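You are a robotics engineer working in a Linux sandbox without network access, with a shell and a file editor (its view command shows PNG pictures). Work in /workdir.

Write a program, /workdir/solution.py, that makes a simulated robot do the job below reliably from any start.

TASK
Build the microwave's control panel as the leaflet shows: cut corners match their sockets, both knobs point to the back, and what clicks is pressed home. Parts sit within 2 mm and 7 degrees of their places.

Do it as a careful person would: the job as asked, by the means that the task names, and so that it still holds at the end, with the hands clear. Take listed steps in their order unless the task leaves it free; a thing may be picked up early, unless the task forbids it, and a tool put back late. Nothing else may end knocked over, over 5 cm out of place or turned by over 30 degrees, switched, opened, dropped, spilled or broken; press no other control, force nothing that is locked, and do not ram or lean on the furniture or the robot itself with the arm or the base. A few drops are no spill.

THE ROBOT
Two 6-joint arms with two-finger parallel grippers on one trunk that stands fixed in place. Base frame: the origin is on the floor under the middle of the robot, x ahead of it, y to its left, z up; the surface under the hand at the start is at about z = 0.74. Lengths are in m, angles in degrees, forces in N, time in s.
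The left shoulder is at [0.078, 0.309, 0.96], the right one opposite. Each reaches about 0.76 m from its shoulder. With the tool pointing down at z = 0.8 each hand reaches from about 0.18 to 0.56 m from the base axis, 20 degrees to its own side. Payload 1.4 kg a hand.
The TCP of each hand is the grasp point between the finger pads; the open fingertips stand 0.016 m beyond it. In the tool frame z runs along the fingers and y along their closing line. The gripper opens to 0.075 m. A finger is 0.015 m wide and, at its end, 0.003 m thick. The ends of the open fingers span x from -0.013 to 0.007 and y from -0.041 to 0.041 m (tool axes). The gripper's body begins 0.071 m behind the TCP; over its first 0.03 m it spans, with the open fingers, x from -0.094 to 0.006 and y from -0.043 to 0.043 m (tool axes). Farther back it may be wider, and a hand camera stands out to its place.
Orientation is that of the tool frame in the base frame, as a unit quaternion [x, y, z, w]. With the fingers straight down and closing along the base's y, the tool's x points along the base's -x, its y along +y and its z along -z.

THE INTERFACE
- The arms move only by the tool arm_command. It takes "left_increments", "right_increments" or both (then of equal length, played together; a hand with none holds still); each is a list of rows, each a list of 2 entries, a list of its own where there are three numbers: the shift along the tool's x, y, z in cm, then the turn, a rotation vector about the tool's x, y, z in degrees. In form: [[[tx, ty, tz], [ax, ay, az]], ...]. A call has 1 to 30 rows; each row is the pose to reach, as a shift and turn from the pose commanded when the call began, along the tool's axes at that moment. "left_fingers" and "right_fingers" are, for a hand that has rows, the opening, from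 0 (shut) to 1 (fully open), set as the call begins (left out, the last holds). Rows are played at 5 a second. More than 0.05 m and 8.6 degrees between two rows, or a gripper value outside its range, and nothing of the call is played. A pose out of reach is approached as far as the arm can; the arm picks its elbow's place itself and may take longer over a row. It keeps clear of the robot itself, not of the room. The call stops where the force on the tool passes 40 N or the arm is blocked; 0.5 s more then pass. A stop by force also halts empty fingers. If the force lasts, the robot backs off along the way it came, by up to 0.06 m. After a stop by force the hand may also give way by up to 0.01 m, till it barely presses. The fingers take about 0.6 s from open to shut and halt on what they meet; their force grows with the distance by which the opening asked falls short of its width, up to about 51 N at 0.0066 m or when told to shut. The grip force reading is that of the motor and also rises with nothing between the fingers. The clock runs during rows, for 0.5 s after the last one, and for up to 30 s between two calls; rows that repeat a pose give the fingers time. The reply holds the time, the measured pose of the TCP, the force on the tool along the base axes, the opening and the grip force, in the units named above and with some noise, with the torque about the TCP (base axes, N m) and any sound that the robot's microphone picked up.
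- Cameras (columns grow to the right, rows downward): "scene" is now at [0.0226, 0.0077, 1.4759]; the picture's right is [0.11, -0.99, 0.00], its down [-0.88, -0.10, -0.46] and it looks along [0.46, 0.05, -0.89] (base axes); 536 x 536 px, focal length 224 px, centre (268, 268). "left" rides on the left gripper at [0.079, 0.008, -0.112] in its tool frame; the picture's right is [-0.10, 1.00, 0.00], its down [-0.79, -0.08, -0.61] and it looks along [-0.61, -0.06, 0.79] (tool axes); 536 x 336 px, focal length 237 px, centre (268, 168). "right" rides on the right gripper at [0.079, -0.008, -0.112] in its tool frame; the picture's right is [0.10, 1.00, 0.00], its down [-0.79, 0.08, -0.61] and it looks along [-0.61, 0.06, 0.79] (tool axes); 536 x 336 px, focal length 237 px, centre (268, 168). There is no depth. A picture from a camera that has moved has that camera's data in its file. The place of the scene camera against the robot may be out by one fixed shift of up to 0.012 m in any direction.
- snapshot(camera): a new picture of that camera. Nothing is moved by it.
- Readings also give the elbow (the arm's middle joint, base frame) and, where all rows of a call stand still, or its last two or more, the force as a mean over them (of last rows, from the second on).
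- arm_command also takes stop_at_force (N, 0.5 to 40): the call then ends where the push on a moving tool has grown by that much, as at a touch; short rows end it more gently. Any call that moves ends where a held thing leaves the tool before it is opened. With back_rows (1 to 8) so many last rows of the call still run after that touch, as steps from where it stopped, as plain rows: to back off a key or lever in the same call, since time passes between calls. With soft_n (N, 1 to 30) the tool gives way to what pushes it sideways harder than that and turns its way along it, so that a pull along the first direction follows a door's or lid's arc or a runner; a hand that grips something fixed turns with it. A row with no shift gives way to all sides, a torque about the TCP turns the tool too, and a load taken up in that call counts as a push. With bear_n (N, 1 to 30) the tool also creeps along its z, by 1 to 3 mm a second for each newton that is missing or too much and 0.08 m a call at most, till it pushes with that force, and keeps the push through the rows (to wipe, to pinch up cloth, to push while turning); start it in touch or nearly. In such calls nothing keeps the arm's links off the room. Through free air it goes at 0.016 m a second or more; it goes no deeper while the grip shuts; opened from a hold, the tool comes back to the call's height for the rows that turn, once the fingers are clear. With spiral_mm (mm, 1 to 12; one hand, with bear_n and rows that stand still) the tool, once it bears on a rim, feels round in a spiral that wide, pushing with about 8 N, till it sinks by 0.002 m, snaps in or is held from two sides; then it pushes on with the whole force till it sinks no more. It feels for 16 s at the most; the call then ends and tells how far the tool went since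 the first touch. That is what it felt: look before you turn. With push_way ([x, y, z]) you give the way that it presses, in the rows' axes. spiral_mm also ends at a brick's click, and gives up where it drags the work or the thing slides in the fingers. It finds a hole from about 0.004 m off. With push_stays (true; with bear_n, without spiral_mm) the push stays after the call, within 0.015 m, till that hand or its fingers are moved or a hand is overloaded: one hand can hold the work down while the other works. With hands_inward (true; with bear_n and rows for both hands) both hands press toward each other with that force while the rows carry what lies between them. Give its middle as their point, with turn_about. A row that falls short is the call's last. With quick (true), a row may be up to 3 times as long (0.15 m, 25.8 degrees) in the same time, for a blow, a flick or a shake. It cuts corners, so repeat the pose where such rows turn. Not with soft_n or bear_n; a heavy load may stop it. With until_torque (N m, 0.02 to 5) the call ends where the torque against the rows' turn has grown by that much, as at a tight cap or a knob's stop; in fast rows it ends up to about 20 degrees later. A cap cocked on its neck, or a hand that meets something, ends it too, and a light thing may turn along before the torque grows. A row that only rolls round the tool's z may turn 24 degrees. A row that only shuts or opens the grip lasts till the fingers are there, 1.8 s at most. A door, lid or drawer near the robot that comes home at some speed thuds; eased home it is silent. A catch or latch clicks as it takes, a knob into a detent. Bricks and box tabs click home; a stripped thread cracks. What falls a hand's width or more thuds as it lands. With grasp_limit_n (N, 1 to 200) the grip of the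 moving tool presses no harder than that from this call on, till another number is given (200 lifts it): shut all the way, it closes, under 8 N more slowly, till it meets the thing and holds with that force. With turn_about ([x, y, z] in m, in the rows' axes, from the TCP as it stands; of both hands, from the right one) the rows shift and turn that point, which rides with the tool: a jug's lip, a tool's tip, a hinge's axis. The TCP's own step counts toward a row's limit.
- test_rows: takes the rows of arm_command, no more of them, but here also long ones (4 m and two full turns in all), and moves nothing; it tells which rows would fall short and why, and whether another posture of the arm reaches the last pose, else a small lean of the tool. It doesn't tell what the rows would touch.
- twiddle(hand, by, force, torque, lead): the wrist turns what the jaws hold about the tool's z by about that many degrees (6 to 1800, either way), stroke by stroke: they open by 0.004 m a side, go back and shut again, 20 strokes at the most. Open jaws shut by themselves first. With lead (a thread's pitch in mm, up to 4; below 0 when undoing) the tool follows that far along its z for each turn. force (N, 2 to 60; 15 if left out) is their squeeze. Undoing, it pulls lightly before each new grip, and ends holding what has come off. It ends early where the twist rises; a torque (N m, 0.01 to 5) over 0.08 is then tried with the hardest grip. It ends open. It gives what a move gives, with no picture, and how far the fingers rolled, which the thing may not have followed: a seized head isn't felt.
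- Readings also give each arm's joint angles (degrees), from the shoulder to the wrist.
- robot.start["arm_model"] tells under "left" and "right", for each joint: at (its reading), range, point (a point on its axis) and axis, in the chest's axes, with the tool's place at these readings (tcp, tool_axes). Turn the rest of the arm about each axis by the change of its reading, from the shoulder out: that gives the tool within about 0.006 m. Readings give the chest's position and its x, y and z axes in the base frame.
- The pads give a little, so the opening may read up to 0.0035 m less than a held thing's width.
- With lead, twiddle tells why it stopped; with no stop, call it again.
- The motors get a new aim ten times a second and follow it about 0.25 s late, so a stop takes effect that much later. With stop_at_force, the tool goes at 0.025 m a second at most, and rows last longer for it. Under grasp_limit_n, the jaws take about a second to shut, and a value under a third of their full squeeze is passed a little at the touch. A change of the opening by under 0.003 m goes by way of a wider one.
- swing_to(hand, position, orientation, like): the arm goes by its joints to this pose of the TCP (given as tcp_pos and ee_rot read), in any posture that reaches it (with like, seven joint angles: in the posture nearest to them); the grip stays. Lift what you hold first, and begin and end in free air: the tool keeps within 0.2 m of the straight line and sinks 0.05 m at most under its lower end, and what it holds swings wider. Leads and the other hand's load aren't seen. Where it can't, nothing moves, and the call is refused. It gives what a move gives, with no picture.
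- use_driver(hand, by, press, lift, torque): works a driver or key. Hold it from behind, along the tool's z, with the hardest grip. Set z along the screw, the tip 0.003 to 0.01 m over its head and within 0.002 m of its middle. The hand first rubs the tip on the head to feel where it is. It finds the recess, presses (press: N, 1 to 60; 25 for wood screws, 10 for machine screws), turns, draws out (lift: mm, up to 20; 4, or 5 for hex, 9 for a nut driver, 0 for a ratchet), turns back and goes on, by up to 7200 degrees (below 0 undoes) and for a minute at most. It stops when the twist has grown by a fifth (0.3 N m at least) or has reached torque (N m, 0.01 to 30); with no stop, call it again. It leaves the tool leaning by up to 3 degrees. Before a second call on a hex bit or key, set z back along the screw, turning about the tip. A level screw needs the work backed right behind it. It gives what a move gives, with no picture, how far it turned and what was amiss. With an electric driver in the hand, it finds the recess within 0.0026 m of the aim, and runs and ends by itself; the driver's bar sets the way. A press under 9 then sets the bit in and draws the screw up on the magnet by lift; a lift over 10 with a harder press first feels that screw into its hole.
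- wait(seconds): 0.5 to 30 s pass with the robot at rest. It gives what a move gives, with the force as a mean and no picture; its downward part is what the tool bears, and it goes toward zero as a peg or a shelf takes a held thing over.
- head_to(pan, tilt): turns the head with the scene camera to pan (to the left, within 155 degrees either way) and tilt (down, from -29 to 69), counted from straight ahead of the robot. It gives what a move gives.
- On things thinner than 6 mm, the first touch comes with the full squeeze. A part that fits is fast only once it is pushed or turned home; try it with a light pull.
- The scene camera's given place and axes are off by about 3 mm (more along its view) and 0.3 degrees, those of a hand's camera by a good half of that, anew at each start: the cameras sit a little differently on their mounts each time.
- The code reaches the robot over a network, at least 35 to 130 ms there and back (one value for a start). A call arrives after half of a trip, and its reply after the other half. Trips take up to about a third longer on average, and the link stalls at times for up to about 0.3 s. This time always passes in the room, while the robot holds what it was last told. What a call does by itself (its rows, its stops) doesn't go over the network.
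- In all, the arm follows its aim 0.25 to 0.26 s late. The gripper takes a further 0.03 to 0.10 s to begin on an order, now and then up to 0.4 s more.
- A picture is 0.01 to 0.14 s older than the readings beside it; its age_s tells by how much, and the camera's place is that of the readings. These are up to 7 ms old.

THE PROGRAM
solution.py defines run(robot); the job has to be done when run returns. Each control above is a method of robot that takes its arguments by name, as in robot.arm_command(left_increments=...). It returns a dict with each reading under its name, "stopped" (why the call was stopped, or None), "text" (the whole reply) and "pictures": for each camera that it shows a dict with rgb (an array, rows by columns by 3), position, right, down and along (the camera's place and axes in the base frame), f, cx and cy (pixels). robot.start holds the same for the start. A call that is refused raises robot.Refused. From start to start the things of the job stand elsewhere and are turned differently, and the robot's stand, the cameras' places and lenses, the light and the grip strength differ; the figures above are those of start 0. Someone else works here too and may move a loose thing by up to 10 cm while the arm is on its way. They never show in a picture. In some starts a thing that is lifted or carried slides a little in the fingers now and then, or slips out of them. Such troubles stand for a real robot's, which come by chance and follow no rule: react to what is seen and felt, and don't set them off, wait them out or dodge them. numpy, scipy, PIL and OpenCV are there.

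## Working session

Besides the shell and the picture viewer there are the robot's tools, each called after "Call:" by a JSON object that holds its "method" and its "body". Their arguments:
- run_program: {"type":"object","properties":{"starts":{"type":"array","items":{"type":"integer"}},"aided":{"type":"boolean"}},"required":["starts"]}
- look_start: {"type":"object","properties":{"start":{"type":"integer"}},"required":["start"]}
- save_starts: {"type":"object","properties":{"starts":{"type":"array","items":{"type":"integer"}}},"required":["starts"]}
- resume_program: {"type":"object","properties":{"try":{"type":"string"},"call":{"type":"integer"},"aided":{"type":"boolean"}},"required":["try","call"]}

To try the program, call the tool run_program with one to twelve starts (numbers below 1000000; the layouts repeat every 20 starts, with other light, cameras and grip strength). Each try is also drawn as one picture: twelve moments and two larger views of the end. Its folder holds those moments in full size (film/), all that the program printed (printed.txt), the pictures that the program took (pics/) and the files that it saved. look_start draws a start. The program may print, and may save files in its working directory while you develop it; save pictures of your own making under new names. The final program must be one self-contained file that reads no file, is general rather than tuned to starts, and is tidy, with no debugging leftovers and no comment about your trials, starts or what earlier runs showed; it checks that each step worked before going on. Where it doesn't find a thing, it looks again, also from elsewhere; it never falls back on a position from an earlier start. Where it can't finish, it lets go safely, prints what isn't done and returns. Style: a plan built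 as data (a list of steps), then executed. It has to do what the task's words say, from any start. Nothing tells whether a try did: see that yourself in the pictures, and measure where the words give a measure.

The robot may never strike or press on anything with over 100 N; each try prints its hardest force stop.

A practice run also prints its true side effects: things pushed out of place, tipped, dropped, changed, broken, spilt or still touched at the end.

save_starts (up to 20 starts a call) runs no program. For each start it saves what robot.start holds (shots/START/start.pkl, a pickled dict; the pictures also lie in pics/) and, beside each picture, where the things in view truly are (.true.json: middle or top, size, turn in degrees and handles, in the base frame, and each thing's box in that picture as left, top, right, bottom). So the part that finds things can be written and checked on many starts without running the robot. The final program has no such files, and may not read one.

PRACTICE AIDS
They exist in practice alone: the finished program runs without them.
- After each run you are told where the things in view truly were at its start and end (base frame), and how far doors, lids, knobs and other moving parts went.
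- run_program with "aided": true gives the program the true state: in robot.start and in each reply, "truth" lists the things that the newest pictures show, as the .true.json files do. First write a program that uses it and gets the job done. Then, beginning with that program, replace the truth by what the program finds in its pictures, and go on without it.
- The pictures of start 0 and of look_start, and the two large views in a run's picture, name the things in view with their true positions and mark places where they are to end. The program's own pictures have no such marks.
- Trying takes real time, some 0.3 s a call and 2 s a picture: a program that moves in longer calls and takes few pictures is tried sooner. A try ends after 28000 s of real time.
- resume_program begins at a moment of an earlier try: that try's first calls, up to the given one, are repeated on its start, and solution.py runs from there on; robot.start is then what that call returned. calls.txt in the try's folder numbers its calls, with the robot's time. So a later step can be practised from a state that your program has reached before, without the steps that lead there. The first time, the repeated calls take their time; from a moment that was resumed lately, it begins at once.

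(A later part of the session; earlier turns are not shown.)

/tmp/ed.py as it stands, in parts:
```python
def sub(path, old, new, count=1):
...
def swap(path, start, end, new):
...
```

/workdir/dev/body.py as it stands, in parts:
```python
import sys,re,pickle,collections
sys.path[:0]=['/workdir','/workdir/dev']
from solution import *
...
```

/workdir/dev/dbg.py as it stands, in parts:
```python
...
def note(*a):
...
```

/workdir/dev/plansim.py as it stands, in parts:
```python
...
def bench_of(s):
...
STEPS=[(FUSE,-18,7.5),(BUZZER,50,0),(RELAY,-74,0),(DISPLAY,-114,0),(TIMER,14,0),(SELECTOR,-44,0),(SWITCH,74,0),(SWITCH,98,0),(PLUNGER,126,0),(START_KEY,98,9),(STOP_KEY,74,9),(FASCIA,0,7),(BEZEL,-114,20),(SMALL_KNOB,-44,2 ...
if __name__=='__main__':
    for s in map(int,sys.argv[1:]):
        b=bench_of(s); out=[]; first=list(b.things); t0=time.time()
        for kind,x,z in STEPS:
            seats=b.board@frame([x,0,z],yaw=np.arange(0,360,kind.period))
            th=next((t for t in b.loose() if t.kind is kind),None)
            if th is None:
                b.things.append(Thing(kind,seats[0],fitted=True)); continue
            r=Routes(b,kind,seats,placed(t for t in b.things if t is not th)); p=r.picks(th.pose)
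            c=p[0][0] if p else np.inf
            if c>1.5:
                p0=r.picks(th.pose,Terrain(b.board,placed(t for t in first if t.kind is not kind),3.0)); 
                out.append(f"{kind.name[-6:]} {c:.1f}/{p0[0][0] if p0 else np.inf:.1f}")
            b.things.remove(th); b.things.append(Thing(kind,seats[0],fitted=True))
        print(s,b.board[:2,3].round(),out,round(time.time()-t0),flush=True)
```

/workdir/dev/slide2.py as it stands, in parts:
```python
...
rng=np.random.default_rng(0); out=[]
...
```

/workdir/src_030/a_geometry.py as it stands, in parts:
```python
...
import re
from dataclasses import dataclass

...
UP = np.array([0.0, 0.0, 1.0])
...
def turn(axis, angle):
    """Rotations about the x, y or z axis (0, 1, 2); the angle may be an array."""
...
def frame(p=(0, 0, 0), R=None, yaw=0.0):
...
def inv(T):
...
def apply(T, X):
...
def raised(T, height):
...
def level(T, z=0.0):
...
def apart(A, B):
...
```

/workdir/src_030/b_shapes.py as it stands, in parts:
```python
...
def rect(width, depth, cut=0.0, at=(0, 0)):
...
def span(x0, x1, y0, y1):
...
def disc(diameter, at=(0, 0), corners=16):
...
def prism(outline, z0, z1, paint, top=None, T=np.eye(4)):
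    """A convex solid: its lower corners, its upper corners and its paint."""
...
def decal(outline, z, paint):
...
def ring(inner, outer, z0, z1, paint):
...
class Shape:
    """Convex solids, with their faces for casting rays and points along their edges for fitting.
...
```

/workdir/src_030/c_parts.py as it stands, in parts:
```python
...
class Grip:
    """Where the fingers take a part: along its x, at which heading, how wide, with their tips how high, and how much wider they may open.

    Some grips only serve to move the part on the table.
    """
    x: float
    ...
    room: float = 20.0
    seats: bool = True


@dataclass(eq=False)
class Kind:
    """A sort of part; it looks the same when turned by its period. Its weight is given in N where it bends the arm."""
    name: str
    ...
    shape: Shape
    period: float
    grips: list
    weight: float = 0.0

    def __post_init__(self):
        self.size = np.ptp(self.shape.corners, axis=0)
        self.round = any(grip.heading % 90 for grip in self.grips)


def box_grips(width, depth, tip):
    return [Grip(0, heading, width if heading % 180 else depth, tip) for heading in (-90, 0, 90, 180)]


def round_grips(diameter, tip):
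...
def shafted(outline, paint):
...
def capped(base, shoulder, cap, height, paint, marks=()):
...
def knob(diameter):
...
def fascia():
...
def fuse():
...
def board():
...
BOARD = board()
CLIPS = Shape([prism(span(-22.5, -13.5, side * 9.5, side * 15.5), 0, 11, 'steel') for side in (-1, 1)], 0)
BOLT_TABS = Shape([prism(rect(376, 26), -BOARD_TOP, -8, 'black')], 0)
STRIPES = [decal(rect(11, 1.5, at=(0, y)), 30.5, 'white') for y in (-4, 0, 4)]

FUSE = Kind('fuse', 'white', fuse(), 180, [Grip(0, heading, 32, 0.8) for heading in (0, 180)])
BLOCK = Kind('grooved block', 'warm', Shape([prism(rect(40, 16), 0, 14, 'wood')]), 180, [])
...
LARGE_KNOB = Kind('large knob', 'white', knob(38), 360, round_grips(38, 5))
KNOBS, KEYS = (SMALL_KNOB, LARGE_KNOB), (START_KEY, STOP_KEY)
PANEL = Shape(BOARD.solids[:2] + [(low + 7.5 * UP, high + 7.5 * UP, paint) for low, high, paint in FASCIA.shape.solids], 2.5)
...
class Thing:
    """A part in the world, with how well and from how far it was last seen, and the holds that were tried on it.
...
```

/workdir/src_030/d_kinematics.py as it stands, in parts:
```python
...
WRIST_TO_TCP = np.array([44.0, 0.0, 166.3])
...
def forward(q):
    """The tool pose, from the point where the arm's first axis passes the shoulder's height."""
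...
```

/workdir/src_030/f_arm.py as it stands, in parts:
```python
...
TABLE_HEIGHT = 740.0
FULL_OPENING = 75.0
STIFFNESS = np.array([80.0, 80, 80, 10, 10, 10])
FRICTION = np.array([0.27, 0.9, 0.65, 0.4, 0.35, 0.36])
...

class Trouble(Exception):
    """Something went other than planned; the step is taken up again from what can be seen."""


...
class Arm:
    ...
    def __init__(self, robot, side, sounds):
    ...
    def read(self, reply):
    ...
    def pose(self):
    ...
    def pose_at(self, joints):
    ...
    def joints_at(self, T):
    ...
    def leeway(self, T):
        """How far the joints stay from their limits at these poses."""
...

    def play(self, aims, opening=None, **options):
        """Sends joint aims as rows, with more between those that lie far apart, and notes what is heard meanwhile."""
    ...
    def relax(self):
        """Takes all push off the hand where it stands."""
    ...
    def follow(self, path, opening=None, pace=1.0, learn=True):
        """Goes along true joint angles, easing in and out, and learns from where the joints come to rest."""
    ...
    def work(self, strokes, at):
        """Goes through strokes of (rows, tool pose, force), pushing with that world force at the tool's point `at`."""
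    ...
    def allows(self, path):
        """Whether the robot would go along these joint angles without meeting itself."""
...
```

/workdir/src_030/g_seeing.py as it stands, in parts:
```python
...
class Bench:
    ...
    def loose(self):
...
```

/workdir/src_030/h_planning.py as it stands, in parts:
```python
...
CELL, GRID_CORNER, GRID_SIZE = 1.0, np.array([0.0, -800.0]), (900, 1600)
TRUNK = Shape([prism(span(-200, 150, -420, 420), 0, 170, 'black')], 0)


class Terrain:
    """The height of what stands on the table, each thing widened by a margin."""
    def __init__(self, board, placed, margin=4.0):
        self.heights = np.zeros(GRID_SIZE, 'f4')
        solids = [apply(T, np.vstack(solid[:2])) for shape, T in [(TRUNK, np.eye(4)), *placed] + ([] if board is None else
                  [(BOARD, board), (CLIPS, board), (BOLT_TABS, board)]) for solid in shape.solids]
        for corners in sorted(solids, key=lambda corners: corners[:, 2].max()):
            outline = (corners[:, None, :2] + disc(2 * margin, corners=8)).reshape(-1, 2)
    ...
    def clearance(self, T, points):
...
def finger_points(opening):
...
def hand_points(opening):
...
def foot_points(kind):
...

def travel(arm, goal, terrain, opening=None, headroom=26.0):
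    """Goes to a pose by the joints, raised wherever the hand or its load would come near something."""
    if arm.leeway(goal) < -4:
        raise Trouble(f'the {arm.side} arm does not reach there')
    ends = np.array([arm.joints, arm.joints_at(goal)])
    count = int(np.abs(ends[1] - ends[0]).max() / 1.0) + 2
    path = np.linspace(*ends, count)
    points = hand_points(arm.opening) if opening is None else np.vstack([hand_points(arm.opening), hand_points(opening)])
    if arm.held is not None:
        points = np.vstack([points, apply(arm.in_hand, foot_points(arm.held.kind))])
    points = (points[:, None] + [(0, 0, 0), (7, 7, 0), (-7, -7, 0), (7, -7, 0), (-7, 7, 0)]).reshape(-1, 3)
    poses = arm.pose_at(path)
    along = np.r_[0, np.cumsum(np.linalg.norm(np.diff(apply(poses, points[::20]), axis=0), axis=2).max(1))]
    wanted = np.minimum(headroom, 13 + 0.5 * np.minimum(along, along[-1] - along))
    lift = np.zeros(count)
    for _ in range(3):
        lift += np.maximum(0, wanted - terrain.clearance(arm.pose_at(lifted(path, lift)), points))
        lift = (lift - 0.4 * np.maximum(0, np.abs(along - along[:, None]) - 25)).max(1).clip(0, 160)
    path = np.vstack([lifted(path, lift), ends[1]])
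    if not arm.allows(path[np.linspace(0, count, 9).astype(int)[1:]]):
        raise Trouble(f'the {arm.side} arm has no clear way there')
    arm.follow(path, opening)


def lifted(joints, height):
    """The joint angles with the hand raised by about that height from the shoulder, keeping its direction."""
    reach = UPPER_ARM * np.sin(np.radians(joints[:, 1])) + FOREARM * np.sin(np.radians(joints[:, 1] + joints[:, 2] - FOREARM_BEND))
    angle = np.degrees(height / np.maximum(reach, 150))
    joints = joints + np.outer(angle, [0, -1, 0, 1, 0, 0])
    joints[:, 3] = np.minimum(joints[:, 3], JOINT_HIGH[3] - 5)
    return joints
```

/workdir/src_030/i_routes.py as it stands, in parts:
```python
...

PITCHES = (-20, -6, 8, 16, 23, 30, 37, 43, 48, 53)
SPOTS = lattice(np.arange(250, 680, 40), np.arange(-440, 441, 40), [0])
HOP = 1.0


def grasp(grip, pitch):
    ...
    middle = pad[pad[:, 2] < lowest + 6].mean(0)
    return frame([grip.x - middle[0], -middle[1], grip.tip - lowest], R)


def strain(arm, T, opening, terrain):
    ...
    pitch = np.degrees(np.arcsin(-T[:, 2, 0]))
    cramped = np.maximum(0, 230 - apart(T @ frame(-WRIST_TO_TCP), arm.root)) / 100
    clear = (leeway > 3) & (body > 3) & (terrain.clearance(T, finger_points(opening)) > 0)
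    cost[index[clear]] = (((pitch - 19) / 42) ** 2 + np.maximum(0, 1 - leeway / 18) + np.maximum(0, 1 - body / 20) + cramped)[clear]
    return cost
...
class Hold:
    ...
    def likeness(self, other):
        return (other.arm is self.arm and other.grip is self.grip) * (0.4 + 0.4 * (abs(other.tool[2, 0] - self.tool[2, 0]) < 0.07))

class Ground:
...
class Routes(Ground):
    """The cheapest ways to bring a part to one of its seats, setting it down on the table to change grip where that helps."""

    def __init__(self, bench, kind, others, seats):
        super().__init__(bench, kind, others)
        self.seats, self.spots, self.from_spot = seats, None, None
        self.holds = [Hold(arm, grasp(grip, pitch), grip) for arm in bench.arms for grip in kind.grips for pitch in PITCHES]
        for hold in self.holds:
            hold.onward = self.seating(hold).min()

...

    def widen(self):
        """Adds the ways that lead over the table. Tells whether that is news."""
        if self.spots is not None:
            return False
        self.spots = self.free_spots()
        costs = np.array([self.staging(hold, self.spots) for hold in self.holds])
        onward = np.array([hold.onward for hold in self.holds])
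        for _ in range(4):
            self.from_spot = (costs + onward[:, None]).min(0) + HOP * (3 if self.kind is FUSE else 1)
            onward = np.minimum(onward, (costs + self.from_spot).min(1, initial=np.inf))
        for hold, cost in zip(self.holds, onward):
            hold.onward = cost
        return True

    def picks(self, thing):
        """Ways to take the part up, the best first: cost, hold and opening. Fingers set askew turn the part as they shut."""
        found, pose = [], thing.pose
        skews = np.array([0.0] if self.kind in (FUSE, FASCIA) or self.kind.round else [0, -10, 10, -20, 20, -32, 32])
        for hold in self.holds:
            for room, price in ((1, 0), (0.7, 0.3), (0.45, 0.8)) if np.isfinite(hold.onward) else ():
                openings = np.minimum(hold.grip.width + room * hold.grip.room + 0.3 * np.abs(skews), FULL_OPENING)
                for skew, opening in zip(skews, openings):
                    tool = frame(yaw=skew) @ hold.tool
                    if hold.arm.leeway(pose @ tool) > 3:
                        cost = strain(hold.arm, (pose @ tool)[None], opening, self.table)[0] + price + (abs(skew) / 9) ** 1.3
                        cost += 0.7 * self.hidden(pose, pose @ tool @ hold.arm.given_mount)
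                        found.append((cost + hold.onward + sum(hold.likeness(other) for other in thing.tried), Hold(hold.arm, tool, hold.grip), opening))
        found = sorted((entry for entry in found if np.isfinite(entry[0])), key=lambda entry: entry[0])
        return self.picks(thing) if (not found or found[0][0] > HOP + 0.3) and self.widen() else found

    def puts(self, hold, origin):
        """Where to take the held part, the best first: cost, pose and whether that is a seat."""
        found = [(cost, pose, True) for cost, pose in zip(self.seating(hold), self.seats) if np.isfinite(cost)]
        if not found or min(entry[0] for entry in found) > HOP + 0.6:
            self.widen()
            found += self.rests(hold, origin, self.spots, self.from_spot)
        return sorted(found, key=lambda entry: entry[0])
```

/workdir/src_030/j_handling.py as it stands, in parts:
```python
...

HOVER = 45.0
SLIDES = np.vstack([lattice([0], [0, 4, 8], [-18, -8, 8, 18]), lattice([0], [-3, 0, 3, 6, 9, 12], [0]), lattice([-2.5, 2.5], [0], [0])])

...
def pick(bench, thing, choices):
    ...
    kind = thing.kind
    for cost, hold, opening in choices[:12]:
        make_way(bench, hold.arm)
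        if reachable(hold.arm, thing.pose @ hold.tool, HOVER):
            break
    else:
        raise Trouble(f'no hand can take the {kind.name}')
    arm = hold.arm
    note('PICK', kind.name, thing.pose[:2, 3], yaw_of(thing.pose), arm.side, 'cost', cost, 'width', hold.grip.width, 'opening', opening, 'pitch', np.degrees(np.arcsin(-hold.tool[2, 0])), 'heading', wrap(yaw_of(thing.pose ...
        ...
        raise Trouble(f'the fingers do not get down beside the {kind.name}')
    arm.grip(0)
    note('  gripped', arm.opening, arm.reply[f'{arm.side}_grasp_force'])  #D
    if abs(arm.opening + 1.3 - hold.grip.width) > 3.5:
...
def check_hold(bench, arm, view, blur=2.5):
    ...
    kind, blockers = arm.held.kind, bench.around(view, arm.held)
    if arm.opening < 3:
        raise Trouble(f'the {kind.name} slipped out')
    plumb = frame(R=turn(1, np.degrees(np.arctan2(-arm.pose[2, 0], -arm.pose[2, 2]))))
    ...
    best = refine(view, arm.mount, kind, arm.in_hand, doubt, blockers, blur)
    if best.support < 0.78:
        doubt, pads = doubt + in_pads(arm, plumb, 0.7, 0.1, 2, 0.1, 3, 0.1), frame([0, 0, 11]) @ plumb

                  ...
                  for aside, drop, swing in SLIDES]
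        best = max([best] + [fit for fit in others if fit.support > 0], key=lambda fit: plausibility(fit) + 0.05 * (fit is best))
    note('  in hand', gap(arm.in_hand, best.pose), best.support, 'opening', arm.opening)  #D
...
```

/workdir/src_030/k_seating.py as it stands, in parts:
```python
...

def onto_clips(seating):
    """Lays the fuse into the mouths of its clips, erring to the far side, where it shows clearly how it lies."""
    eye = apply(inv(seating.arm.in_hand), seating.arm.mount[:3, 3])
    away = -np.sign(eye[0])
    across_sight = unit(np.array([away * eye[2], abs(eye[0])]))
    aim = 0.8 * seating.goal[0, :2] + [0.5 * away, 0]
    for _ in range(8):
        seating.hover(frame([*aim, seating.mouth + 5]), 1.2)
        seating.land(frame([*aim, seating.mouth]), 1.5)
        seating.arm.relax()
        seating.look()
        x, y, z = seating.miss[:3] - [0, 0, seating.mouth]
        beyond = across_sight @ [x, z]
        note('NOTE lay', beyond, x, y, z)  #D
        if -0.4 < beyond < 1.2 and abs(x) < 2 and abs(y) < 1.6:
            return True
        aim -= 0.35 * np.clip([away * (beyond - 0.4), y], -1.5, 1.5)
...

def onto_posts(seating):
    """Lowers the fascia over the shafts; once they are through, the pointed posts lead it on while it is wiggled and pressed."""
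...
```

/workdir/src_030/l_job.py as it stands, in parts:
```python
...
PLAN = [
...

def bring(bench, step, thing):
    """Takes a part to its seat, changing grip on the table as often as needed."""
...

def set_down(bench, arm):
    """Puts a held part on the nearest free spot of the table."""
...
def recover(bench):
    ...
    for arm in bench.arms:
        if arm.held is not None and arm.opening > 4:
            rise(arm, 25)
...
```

```bash
cd /workdir; cat > /tmp/e.py <<'EOF'
import sys; sys.path.insert(0,'/workdir/dev')
from ed import *
sub('f_arm.py','''

class Trouble(Exception):''','''# The hand as balls (x, y, z and radius) and the trunk's front corner, as the robot keeps them apart.
HAND_BALLS = np.array([(75, 0, -126, 24)] + [(x, side * y, z, radius) for side in (-1, 1)
                                             for x, y, z, radius in ((-77, 42, -52, 25), (-10, 42, -52, 25), (-5, 39, 12, 13))], float)
TRUNK_CORNER = np.array([161.0, 430.0, TABLE_HEIGHT + 124])


class Trouble(Exception):''')
sub('f_arm.py','''    def play(self, aims''','''    def room(self, joints):
        """How far the hand stays from the trunk and from the arm's own pillar, going by the readings."""
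        P = apply(self.root @ forward(joints - self.errors[:6]), HAND_BALLS[:, :3])
        slab = np.linalg.norm(np.maximum(np.where([False, True, False], np.abs(P), P) - TRUNK_CORNER, 0), axis=-1)
        pillar = np.maximum(np.linalg.norm(P[..., :2] - self.root[:2, 3], axis=-1) - 60, P[..., 2] - self.root[2, 3] - 30)
        return (np.minimum(slab, pillar) - HAND_BALLS[:, 3]).min(-1)

    def play(self, aims''')
sub('i_routes.py','''    cramped = np.maximum(0, 230 - apart(T @ frame(-WRIST_TO_TCP), arm.root)) / 100
    clear = (leeway > 3) & (body > 3) & (terrain.clearance(T, finger_points(opening)) > 0)
''','''    room = np.minimum(arm.room(arm.joints_at(T)), arm.room(arm.joints_at(raised(T, HOVER))))
    cramped = np.maximum(0, 230 - apart(T @ frame(-WRIST_TO_TCP), arm.root)) / 100 + np.maximum(0, 1.2 - room / 25)
    clear = (leeway > 3) & (body > 3) & (room > 3) & (terrain.clearance(T, finger_points(opening)) > 0)
''')
sub('i_routes.py','HOP = 1.0\n','HOP, HOVER = 1.0, 45.0\n')
sub('j_handling.py','HOVER = 45.0\n','')
sub('h_planning.py',"TRUNK = Shape([prism(span(-200, 150, -420, 420), 0, 170, 'black')], 0)\n",'')
sub('h_planning.py','''        solids = [apply(T, np.vstack(solid[:2])) for shape, T in [(TRUNK, np.eye(4)), *placed] + ([] if board is None else
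                  [(BOARD, board), (CLIPS, board), (BOLT_TABS, board)]) for solid in shape.solids]
''','''        fixed = [] if board is None else [(shape, board) for shape in (BOARD, CLIPS, BOLT_TABS)]
        solids = [apply(T, np.vstack(solid[:2])) for shape, T in [*fixed, *placed] for solid in shape.solids]
''')
swap('h_planning.py','def travel(','def lifted(','''def travel(arm, goal, terrain, opening=None, headroom=26.0):
    """Goes to a pose by the joints, bowed out where the hand would come near the trunk and raised where it or its load would come near something."""
    if arm.leeway(goal) < -4:
        raise Trouble(f'the {arm.side} arm does not reach there')
    ends = np.array([arm.joints, arm.joints_at(goal)])
    count = int(np.abs(ends[1] - ends[0]).max()) + 2
    points = hand_points(arm.opening) if opening is None else np.vstack([hand_points(arm.opening), hand_points(opening)])
    if arm.held is not None:
        points = np.vstack([points, apply(arm.in_hand, foot_points(arm.held.kind))])
    points = (points[:, None] + [(0, 0, 0), (7, 7, 0), (-7, -7, 0), (7, -7, 0), (-7, 7, 0)]).reshape(-1, 3)
    for bow in (0, 8, 16, 28):
        path = np.linspace(*ends, count) + np.outer(np.sin(np.linspace(0, np.pi, count)) ** 2, [0, 0.6, -1, 0.4, 0, 0]) * bow
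        path = np.vstack([lifted(path, lift_over(terrain, arm, path, points, headroom)), ends[1]])
        roomy = arm.room(path).min() > min(15, arm.room(ends).min() - 3)
        if (roomy or bow == 28) and arm.allows(path[np.linspace(0, count, 13).astype(int)[1:]]):
            return arm.follow(path, opening)
    raise Trouble(f'the {arm.side} arm has no clear way there')


def lift_over(terrain, arm, path, points, headroom):
    """How far to raise the hand along a path so that its points clear the terrain by the headroom, and by half of it near the ends."""
    along = np.r_[0, np.cumsum(np.linalg.norm(np.diff(apply(arm.pose_at(path), points[::20]), axis=0), axis=2).max(1))]
    wanted = np.minimum(headroom, 13 + 0.5 * np.minimum(along, along[-1] - along))
    lift = np.zeros(len(path))
    for _ in range(3):
        lift += np.maximum(0, wanted - terrain.clearance(arm.pose_at(lifted(path, lift)), points))
        lift = (lift - 0.4 * np.maximum(0, np.abs(along - along[:, None]) - 25)).max(1).clip(0, 160)
    return lift


''')
sub('h_planning.py','np.sin(np.linspace(0, np.pi, count)) ** 2','np.sin(np.linspace(0, np.pi, count))')
sub('j_handling.py','in choices[:12]:','in choices[:30]:')
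EOF
python3 /tmp/e.py; ./build.sh dev/x_full.py; python3 - <<'EOF'
import re
s=open('/workdir/dev/plansim.py').read()
s=s[:s.index('STEPS=')]+'''
if __name__=='__main__':
    os.chdir('/tmp'); seed=int(sys.argv[1])
    for s in map(int,sys.argv[2:]):
        b=bench_of(s); out=[]; t0=time.time(); rng=np.random.default_rng(seed*100+s)
        for a in b.arms: a.errors[:6]=rng.normal(0,2,6)*(seed>0)
        for step in PLAN:
            kind=step.kind; seats=step.seats(b.board)
            th=next((t for t in b.loose() if t.kind is kind),None)
            if th is None:
                b.things.append(Thing(kind,seats[0],fitted=True)); continue
            r=Routes(b,kind,others_than(b,th),seats); p=r.picks(th)
            c=p[0][0] if p else np.inf
            if c>2.6: out.append(f"{kind.name[-6:]} {c:.1f} {th.pose[:2,3].astype(int)}")
            b.things.remove(th); b.things.append(Thing(kind,seats[0],fitted=True))
        print(s,b.board[:2,3].round(),out,round(time.time()-t0),flush=True)
'''
open('/workdir/dev/plansim.py','w').write(s)
EOF
export OMP_NUM_THREADS=1; (python3 dev/plansim.py 0 $(seq 0 9) > /tmp/p1 & python3 dev/plansim.py 0 $(seq 10 19) > /tmp/p2; wait); cat /tmp/p1 /tmp/p2
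```

```text
0 [496. -20.] ['keycap 3.8 [683  11]', 'bezel 4.6 [ 754 -238]'] 14
1 [516.  77.] [] 18
2 [510.  87.] [] 18
3 [507. -70.] [] 15
4 [514.  29.] ['timer inf [484 159]'] 17
5 [560.  30.] [] 20
6 [504.  29.] [] 13
7 [506. -12.] [] 11
8 [509.  83.] [] 8
9 [503. -35.] ['e knob inf [ 783 -246]'] 11
10 [502. -22.] ['keycap 3.4 [ 704 -157]'] 16
11 [506.   8.] [] 14
12 [514. 129.] [] 14
13 [509.  52.] [] 20
14 [503. 125.] [] 16
15 [543. -87.] [] 13
16 [503. -75.] [] 11
17 [505. -16.] ['switch inf [ 739 -157]'] 14
18 [500.  89.] [] 8
19 [554. -57.] ['module 7.6 [764 272]', 'lunger 5.0 [ 744 -329]'] 11
```

```bash
cd /workdir; cat > /tmp/e.py <<'EOF'
import sys; sys.path.insert(0,'/workdir/dev')
from ed import *
sub('a_geometry.py','from dataclasses import dataclass','from dataclasses import dataclass, replace')
sub('c_parts.py','''    Some grips only serve to move the part on the table.
''','''    Some grips only serve to move the part on the table; these may stop short of its middle.
''')
sub('c_parts.py','''    seats: bool = True
''','''    seats: bool = True
    short: float = 0.0
''')
sub('c_parts.py','''    """A sort of part; it looks the same when turned by its period. Its weight is given in N where it bends the arm."""''','''    """A sort of part. It looks the same when turned by its period, and the sides that the fingers hold end at its top.

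    Its weight is given in N where it bends the arm.
    """''')
sub('c_parts.py','''    period: float
    grips: list
''','''    period: float
    top: float
    grips: list
''')
sub('c_parts.py','''        self.round = any(grip.heading % 90 for grip in self.grips)
''','''        self.round = any(grip.heading % 90 for grip in self.grips)
        self.far_grips = [replace(grip, tip=tip, seats=False, short=0.2 * grip.width if self.round else other.width / 2 - 5)
                          for grip, other in zip(self.grips, self.grips[1:] + self.grips[:1]) if len(self.grips) % 4 == 0 and self.top > 10
                          for tip in (grip.tip, self.top - 5.5)]
''')
swap('c_parts.py',"FUSE = Kind(","KNOBS, KEYS =","""FUSE = Kind('fuse', 'white', fuse(), 180, 6, [Grip(0, heading, 32, 0.8, seats=False) for heading in (0, 180)]
            + [Grip(0, heading, 6, 0.5) for heading in (-90, 90)])
BLOCK = Kind('grooved block', 'warm', Shape([prism(rect(40, 16), 0, 14, 'wood')]), 180, 14, [])
BUZZER = Kind('buzzer', 'dark', Shape([prism(disc(15.7, corners=24), 0, 12.9, 'black'), decal(disc(3, corners=8), 12.9, 'steel')], 1.0),
              30, 13, round_grips(16, 6.5))
RELAY = Kind('relay', 'warm', Shape([prism(rect(16, 22, 5.1), 0, 16.1, 'orange')], 1.0), 360, 16, box_grips(16, 22, 7.5))
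DISPLAY = Kind('display module', 'blue', Shape([prism(rect(49.7, 27.7, 7), 0, 16.7, 'blue'), decal(rect(38, 16), 16.7, 'black')]),
               360, 17, box_grips(50, 28, 7.5))
TIMER = Kind('timer', 'warm', shafted(rect(42, 42, 10), 'zinc'), 360, 16, box_grips(42, 42, 7.5))
SELECTOR = Kind('selector', 'warm', shafted(rect(30, 34, 8), 'brown'), 360, 16, box_grips(30, 34, 7.5))
SWITCH = Kind('microswitch', 'dark', Shape([prism(rect(11.9, 19.9), 0, 13.1, 'black'), prism(rect(4, 6), 13.1, 15.5, 'white')], 1.0),
              180, 13, box_grips(12, 20, 6.5))
PLUNGER = Kind('door plunger', 'dark', capped(rect(24, 34), 17.6, rect(18.7, 26.7), 30.5, 'black', STRIPES), 180, 18, box_grips(24, 34, 8))
START_KEY, STOP_KEY = (Kind(f'{name} keycap', paint, capped(rect(16.8, 24.8), 8.3, rect(13.5, 19.6), 21.6, paint), 180, 21,
                            box_grips(13.7, 19.8, 12)) for name, paint in (('start', 'green'), ('stop', 'red')))
FASCIA = Kind('fascia', 'white', fascia(), 360, 16, [Grip(x, heading, 58, 5) for x in (-30, 0, 30) for heading in (0, 180)]
              + [Grip(x, heading, width, 9.5, 11, False) for x, width in ((98.8, 34.8), (-147.9, 24.2), (147.9, 24.2)) for heading in (-90, 90)], 1.2)
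BEZEL = Kind('bezel', 'dark', Shape(ring(rect(42.8, 18.3), rect(51.8, 27.8), 3.1, 11.2, 'black') + [prism(rect(42.8, 18.3), 0, 3.4, 'pane')]),
             180, 11, box_grips(52, 28, 4.8))
SMALL_KNOB = Kind('small knob', 'white', knob(28), 360, 17, round_grips(28, 5))
LARGE_KNOB = Kind('large knob', 'white', knob(38), 360, 17, round_grips(38, 5))
""")
swap('c_parts.py',"        self.far_grips =","\n\ndef box_grips","")
sub('i_routes.py','''    return frame([grip.x - middle[0], -middle[1], grip.tip - lowest], R)
''','''    middle += grip.short * turn(2, grip.heading)[:, 0]
    return frame([grip.x - middle[0], -middle[1], grip.tip - lowest], R)


def far_grips(kind):
    """Grips that gain reach by taking a part near its edge and high up."""
    return [replace(grip, tip=tip, seats=False, short=0.2 * grip.width if kind.round else neighbour.width / 2 - 5)
            for grip, neighbour in zip(kind.grips, kind.grips[1:] + kind.grips[:1]) if kind not in (FUSE, FASCIA)
            for tip in (grip.tip, kind.top - 5.5)]
''')
sub('i_routes.py','''PITCHES = (-20, -6, 8, 16, 23, 30, 37, 43, 48, 53)
''','''PITCHES, FAR_PITCHES = (-20, -6, 8, 16, 23, 30, 37, 43, 48, 53), (43, 48, 52, 55, 58)
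''')
sub('i_routes.py','''    """The cheapest ways to bring a part to one of its seats, setting it down on the table to change grip where that helps."""''','''    """The cheapest ways to bring a part to one of its seats, setting it down on the table to change grip where that helps.

    With no seats given, any free spot is the goal.
    """''')
sub('i_routes.py','''    def __init__(self, bench, kind, others, seats):
        super().__init__(bench, kind, others)
        self.seats, self.spots, self.from_spot = seats, None, None
''','''    def __init__(self, bench, kind, others, seats=np.empty((0, 4, 4))):
        super().__init__(bench, kind, others)
        self.arms, self.seats, self.spots, self.from_spot = bench.arms, seats, None, None
''')
sub('i_routes.py','hold.onward = self.seating(hold).min()','hold.onward = self.seating(hold).min(initial=np.inf)')
swap('i_routes.py','    def widen(self):','    def picks(','''    def widen(self):
        """Adds the ways that lead over the table."""
        if self.spots is not None:
            return
        self.spots = self.free_spots()
        costs = np.array([self.staging(hold, self.spots) for hold in self.holds])
        onward = np.array([hold.onward for hold in self.holds])
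        for _ in range(4):
            self.from_spot = HOP + (costs + onward[:, None]).min(0, initial=np.inf if len(self.seats) else 0)
            onward = np.minimum(onward, (costs + self.from_spot).min(1, initial=np.inf))
        for hold, cost in zip(self.holds, onward):
            hold.onward = cost

    def far_holds(self):
        holds = [Hold(arm, grasp(grip, pitch), grip) for arm in self.arms for grip in far_grips(self.kind) for pitch in FAR_PITCHES]
        for hold in holds:
            hold.onward = (self.staging(hold, self.spots) + self.from_spot).min(initial=np.inf) + 0.4 + 2 / (self.kind.top - hold.grip.tip)
        return holds

''')
swap('i_routes.py','    def picks(','    def puts(','''    def picks(self, thing):
        """Ways to take the part up, the best first: cost, hold and opening. Rarer ways are weighed only where the plain ones are poor."""
        found = self.takes(thing, self.holds)
        if not found or found[0][0] > HOP + 0.3:
            self.widen()
            found = self.takes(thing, self.holds)
        if not found or found[0][0] > HOP + 2.2:
            found = self.takes(thing, self.holds + self.far_holds())
        return found

    def takes(self, thing, holds):
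        """Prices these holds at a few openings. Fingers set askew turn the part as they shut."""
        found, pose = [], thing.pose
        skews = np.array([0.0] if self.kind in (FUSE, FASCIA) or self.kind.round else [0, -10, 10, -20, 20, -32, 32])
        for hold in holds:
            for room, price in ((1, 0), (0.7, 0.3), (0.45, 0.8)) if np.isfinite(hold.onward) else ():
                openings = np.minimum(hold.grip.width + room * hold.grip.room + 0.3 * np.abs(skews), FULL_OPENING)
                for skew, opening in zip(skews[:3] if hold.grip.short else skews, openings):
                    tool = frame(yaw=skew) @ hold.tool
                    if hold.arm.leeway(pose @ tool) > 3:
                        cost = strain(hold.arm, (pose @ tool)[None], opening, self.table)[0] + price + (abs(skew) / 9) ** 1.3
                        cost += 0.7 * self.hidden(pose, pose @ tool @ hold.arm.given_mount) + sum(map(hold.likeness, thing.tried))
                        found.append((cost + hold.onward, Hold(hold.arm, tool, hold.grip), opening))
        return sorted((entry for entry in found if np.isfinite(entry[0])), key=lambda entry: entry[0])

''')
sub('i_routes.py','other.grip is self.grip','other.grip == self.grip')
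# pick
sub('j_handling.py','''        if reachable(hold.arm, thing.pose @ hold.tool, HOVER):
            break
    else:
''','''        if reachable(hold.arm, thing.pose @ hold.tool, HOVER):
            break
        thing.tried += (hold,)
    else:
''')
sub('j_handling.py','''    arm.grip(0)
    note('  gripped''','''    if hold.grip.width < 10:
        arm.work([(2, raised(tool(), -2), 0 * UP), (2, raised(tool(), -2), -UP)], PAD[0])
    arm.grip(0)
    note('  gripped''')
sub('j_handling.py',"    if arm.opening < 3:\n","    if arm.opening < EMPTY:\n")
sub('l_job.py',"arm.opening > 4:","arm.opening > EMPTY:")
sub('f_arm.py',"FULL_OPENING = 75.0\n","FULL_OPENING, EMPTY = 75.0, 2.5\n")
sub('j_handling.py',"    if best.support < 0.78:\n","    if best.support < 0.78 and kind is not FUSE:\n")
sub('j_handling.py',"""        best = max([best] + [fit for fit in others if fit.support > 0], key=lambda fit: plausibility(fit) + 0.05 * (fit is best))""",
"""        others = [fit for fit in others if fit.support > 0 and apply(inv(fit.pose), PAD)[:, 2].min() < kind.top]
        best = max([best, *others], key=lambda fit: plausibility(fit) + 0.05 * (fit is best))""")
swap('k_seating.py','def onto_clips(seating):','def onto_posts(seating):','''def onto_clips(seating):
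    """Lays the fuse into the mouths of its clips, with the fingers between the two."""
    for _ in range(6):
        seating.hover(frame([0, 0, seating.mouth + 5]), 1.2)
        seating.land(frame([0, 0, seating.mouth]), 1.5)
        seating.arm.relax()
        seating.look()
        x, y, z = seating.miss[:3] - [0, 0, seating.mouth]
        note('NOTE lay', x, y, z)  #D
        if abs(x) < 1.3 and abs(y) < 3 and z < 4:
            return True
        seating.lift_off()
    return False


''')
sub('l_job.py','''    for _ in range(3):
        for _ in range(3):
            if abs(examine(bench, step, fuse)[1]) < 0.6:
                break
            centre_fuse(bench, fuse)
''','''    for _ in range(3):
        examine(bench, step, fuse)
        for _ in range(3):
            centre_fuse(bench, fuse)
            if abs(examine(bench, step, fuse)[1]) < 0.7:
                break
''')
swap('l_job.py','def bring(','def set_down(','''def clear_the_way(bench, thing, seats):
    """Moves aside the loose part that stands most in the way of the hand."""
    movable = [other for other in bench.loose() if other is not thing and other.kind.grips and apart(other.pose, thing.pose) < 280]
    ways = Routes(bench, thing.kind, placed(other for other in bench.things if other not in (thing, *movable)), seats).picks(thing)
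    if not ways or not movable:
        raise Trouble(f'no hand can take the {thing.kind.name}')
    _, hold, opening = ways[0]
    blocker = min(movable, key=lambda other: Terrain(None, placed([other])).clearance(thing.pose @ hold.tool, hand_points(opening))
                  + apart(other.pose, thing.pose) / 1000)
    routes = Routes(bench, blocker.kind, others_than(bench, blocker) + [(ELBOW_ROOM, level(thing.pose @ hold.tool))])
    hold = pick(bench, blocker, routes.picks(blocker))
    put(bench, hold, first_reachable(hold, routes.puts(hold, blocker.pose))[0])


def bring(bench, step, thing):
    """Takes a part to its seat, changing grip on the table as often as needed."""
    seats = step.seats(bench.board)
    for _ in range(6):
        routes = Routes(bench, step.kind, others_than(bench, thing), seats)
        choices = routes.picks(thing)
        if not choices:
            clear_the_way(bench, thing, seats)
            continue
        hold = pick(bench, thing, choices)
        pose, is_seat = first_reachable(hold, routes.puts(hold, thing.pose))
        if is_seat:
            return seat(bench, hold, step, pose)
        put(bench, hold, pose)
    raise Trouble(f'the {step.kind.name} comes no nearer to its seat')


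''')
sub('c_parts.py','STRIPES = ','ELBOW_ROOM = Shape([decal(span(-40, 190, -75, 75), 0.01, \'table\')], 0)\nSTRIPES = ')
EOF
python3 /tmp/e.py; ./build.sh dev/x_full.py; sed -i 's/if c>2.6: out.append(f"{kind.name\[-6:\]} {c:.1f} {th.pose\[:2,3\].astype(int)}")/if c>2.6 or kind is FUSE: out.append(f"{kind.name[-6:]} {c:.1f} {th.pose[:2,3].astype(int)}"+(f" short {p[0][1].grip.short:.0f} tip {p[0][1].grip.tip} p{np.degrees(np.arcsin(-p[0][1].tool[2,0])):.0f}" if p else ""))/' dev/plansim.py; export OMP_NUM_THREADS=1; (python3 dev/plansim.py 0 0 9 10 5 1 > /tmp/p1 & python3 dev/plansim.py 0 17 19 15 16 13 > /tmp/p2; wait); cat /tmp/p1 /tmp/p2; (python3 dev/plansim.py 1 0 9 19 > /tmp/p1 & python3 dev/plansim.py 2 0 9 19 > /tmp/p2; wait); cat /tmp/p1 /tmp/p2
```

```text
0 [496. -20.] ['fuse 1.0 [502 342] short 0 tip 0.8 p16', 'keycap 3.7 [683  11] short 5 tip 15.5 p48', 'bezel 3.4 [ 754 -238] short 21 tip 5.5 p48'] 16
9 [503. -35.] ['fuse 1.0 [405 161] short 0 tip 0.8 p16', 'e knob inf [ 783 -246]'] 23
10 [502. -22.] ['fuse 1.0 [383 239] short 0 tip 0.8 p16', 'keycap 3.4 [ 704 -157] short 0 tip 12 p48'] 16
5 [560.  30.] ['fuse 1.0 [523 317] short 0 tip 0.8 p16'] 22
1 [516.  77.] ['fuse 1.0 [437 363] short 0 tip 0.8 p16'] 17
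17 [505. -16.] ['fuse 1.0 [522 320] short 0 tip 0.8 p16', 'switch inf [ 739 -157]'] 16
19 [554. -57.] ['fuse 1.0 [400 226] short 0 tip 0.8 p16', 'module 5.9 [764 272] short 9 tip 11.5 p52', 'lunger 4.2 [ 744 -329] short 12 tip 12.5 p52'] 16
15 [543. -87.] ['fuse 1.0 [446 266] short 0 tip 0.8 p16'] 13
16 [503. -75.] ['fuse 1.0 [326 110] short 0 tip 0.8 p16'] 13
13 [509.  52.] ['fuse 1.0 [533 315] short 0 tip 0.8 p16'] 20
0 [496. -20.] ['fuse 1.0 [502 342] short 0 tip 0.8 p16', 'keycap 3.7 [683  11] short 5 tip 15.5 p48', 'bezel 3.5 [ 754 -238] short 21 tip 5.5 p48'] 14
9 [503. -35.] ['fuse 1.0 [405 161] short 0 tip 0.8 p16', 'e knob inf [ 783 -246]'] 15
19 [554. -57.] ['fuse 1.0 [400 226] short 0 tip 0.8 p16', 'module 5.9 [764 272] short 9 tip 11.5 p52', 'lunger 4.2 [ 744 -329] short 12 tip 12.5 p52'] 11
0 [496. -20.] ['fuse 1.0 [502 342] short 0 tip 0.8 p16', 'keycap 3.7 [683  11] short 5 tip 15.5 p48', 'bezel 3.4 [ 754 -238] short 21 tip 5.5 p48'] 15
9 [503. -35.] ['fuse 1.0 [405 161] short 0 tip 0.8 p16', 'e knob inf [ 783 -246]'] 19
19 [554. -57.] ['fuse 1.0 [400 226] short 0 tip 0.8 p16', 'module 6.1 [764 272] short 9 tip 11.5 p52', 'lunger 4.3 [ 744 -329] short 12 tip 12.5 p52'] 13
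```

```bash
cd /workdir; ls; wc -l src/*.py dev/*.py | tail -60
```

```text
build.sh
dev
log.txt
pics
runs
shots
solution.py
src
src_024
src_027
src_028
src_029
src_030
start0
   103 src/a_geometry.py
    84 src/b_shapes.py
   151 src/c_parts.py
    40 src/d_kinematics.py
   162 src/e_fitting.py
   246 src/f_arm.py
   348 src/g_seeing.py
    92 src/h_planning.py
   150 src/i_routes.py
   286 src/j_handling.py
   281 src/k_seating.py
   201 src/l_job.py
    37 dev/am.py
    40 dev/arm0.py
    59 dev/ba.py
    24 dev/base.py
    29 dev/bias.py
    19 dev/bias2.py
    17 dev/bmodel.py
    33 dev/body.py
    19 dev/body2.py
    24 dev/ckhold.py
    12 dev/cover.py
    18 dev/crop.py
    57 dev/dbg.py
    20 dev/e1.py
     9 dev/ed.py
    49 dev/fing.py
    28 dev/greedy.py
    33 dev/kin.py
    14 dev/lay.py
    14 dev/mont.py
    12 dev/moves.py
    36 dev/plansim.py
    46 dev/pmodel.py
    10 dev/ramp.py
    15 dev/rect.py
    32 dev/show.py
    39 dev/sizes.py
    26 dev/slide.py
    35 dev/slide2.py
    28 dev/slide3.py
    22 dev/sm.py
    29 dev/surv.py
    18 dev/tilt.py
   174 dev/vis.py
    23 dev/why.py
    22 dev/wt.py
    20 dev/x_body.py
    19 dev/x_full.py
    52 dev/x_job.py
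    29 dev/x_pop.py
   103 dev/x_seat.py
    45 dev/x_servo.py
    47 dev/x_survey.py
    33 dev/x_under.py
  3614 total
```

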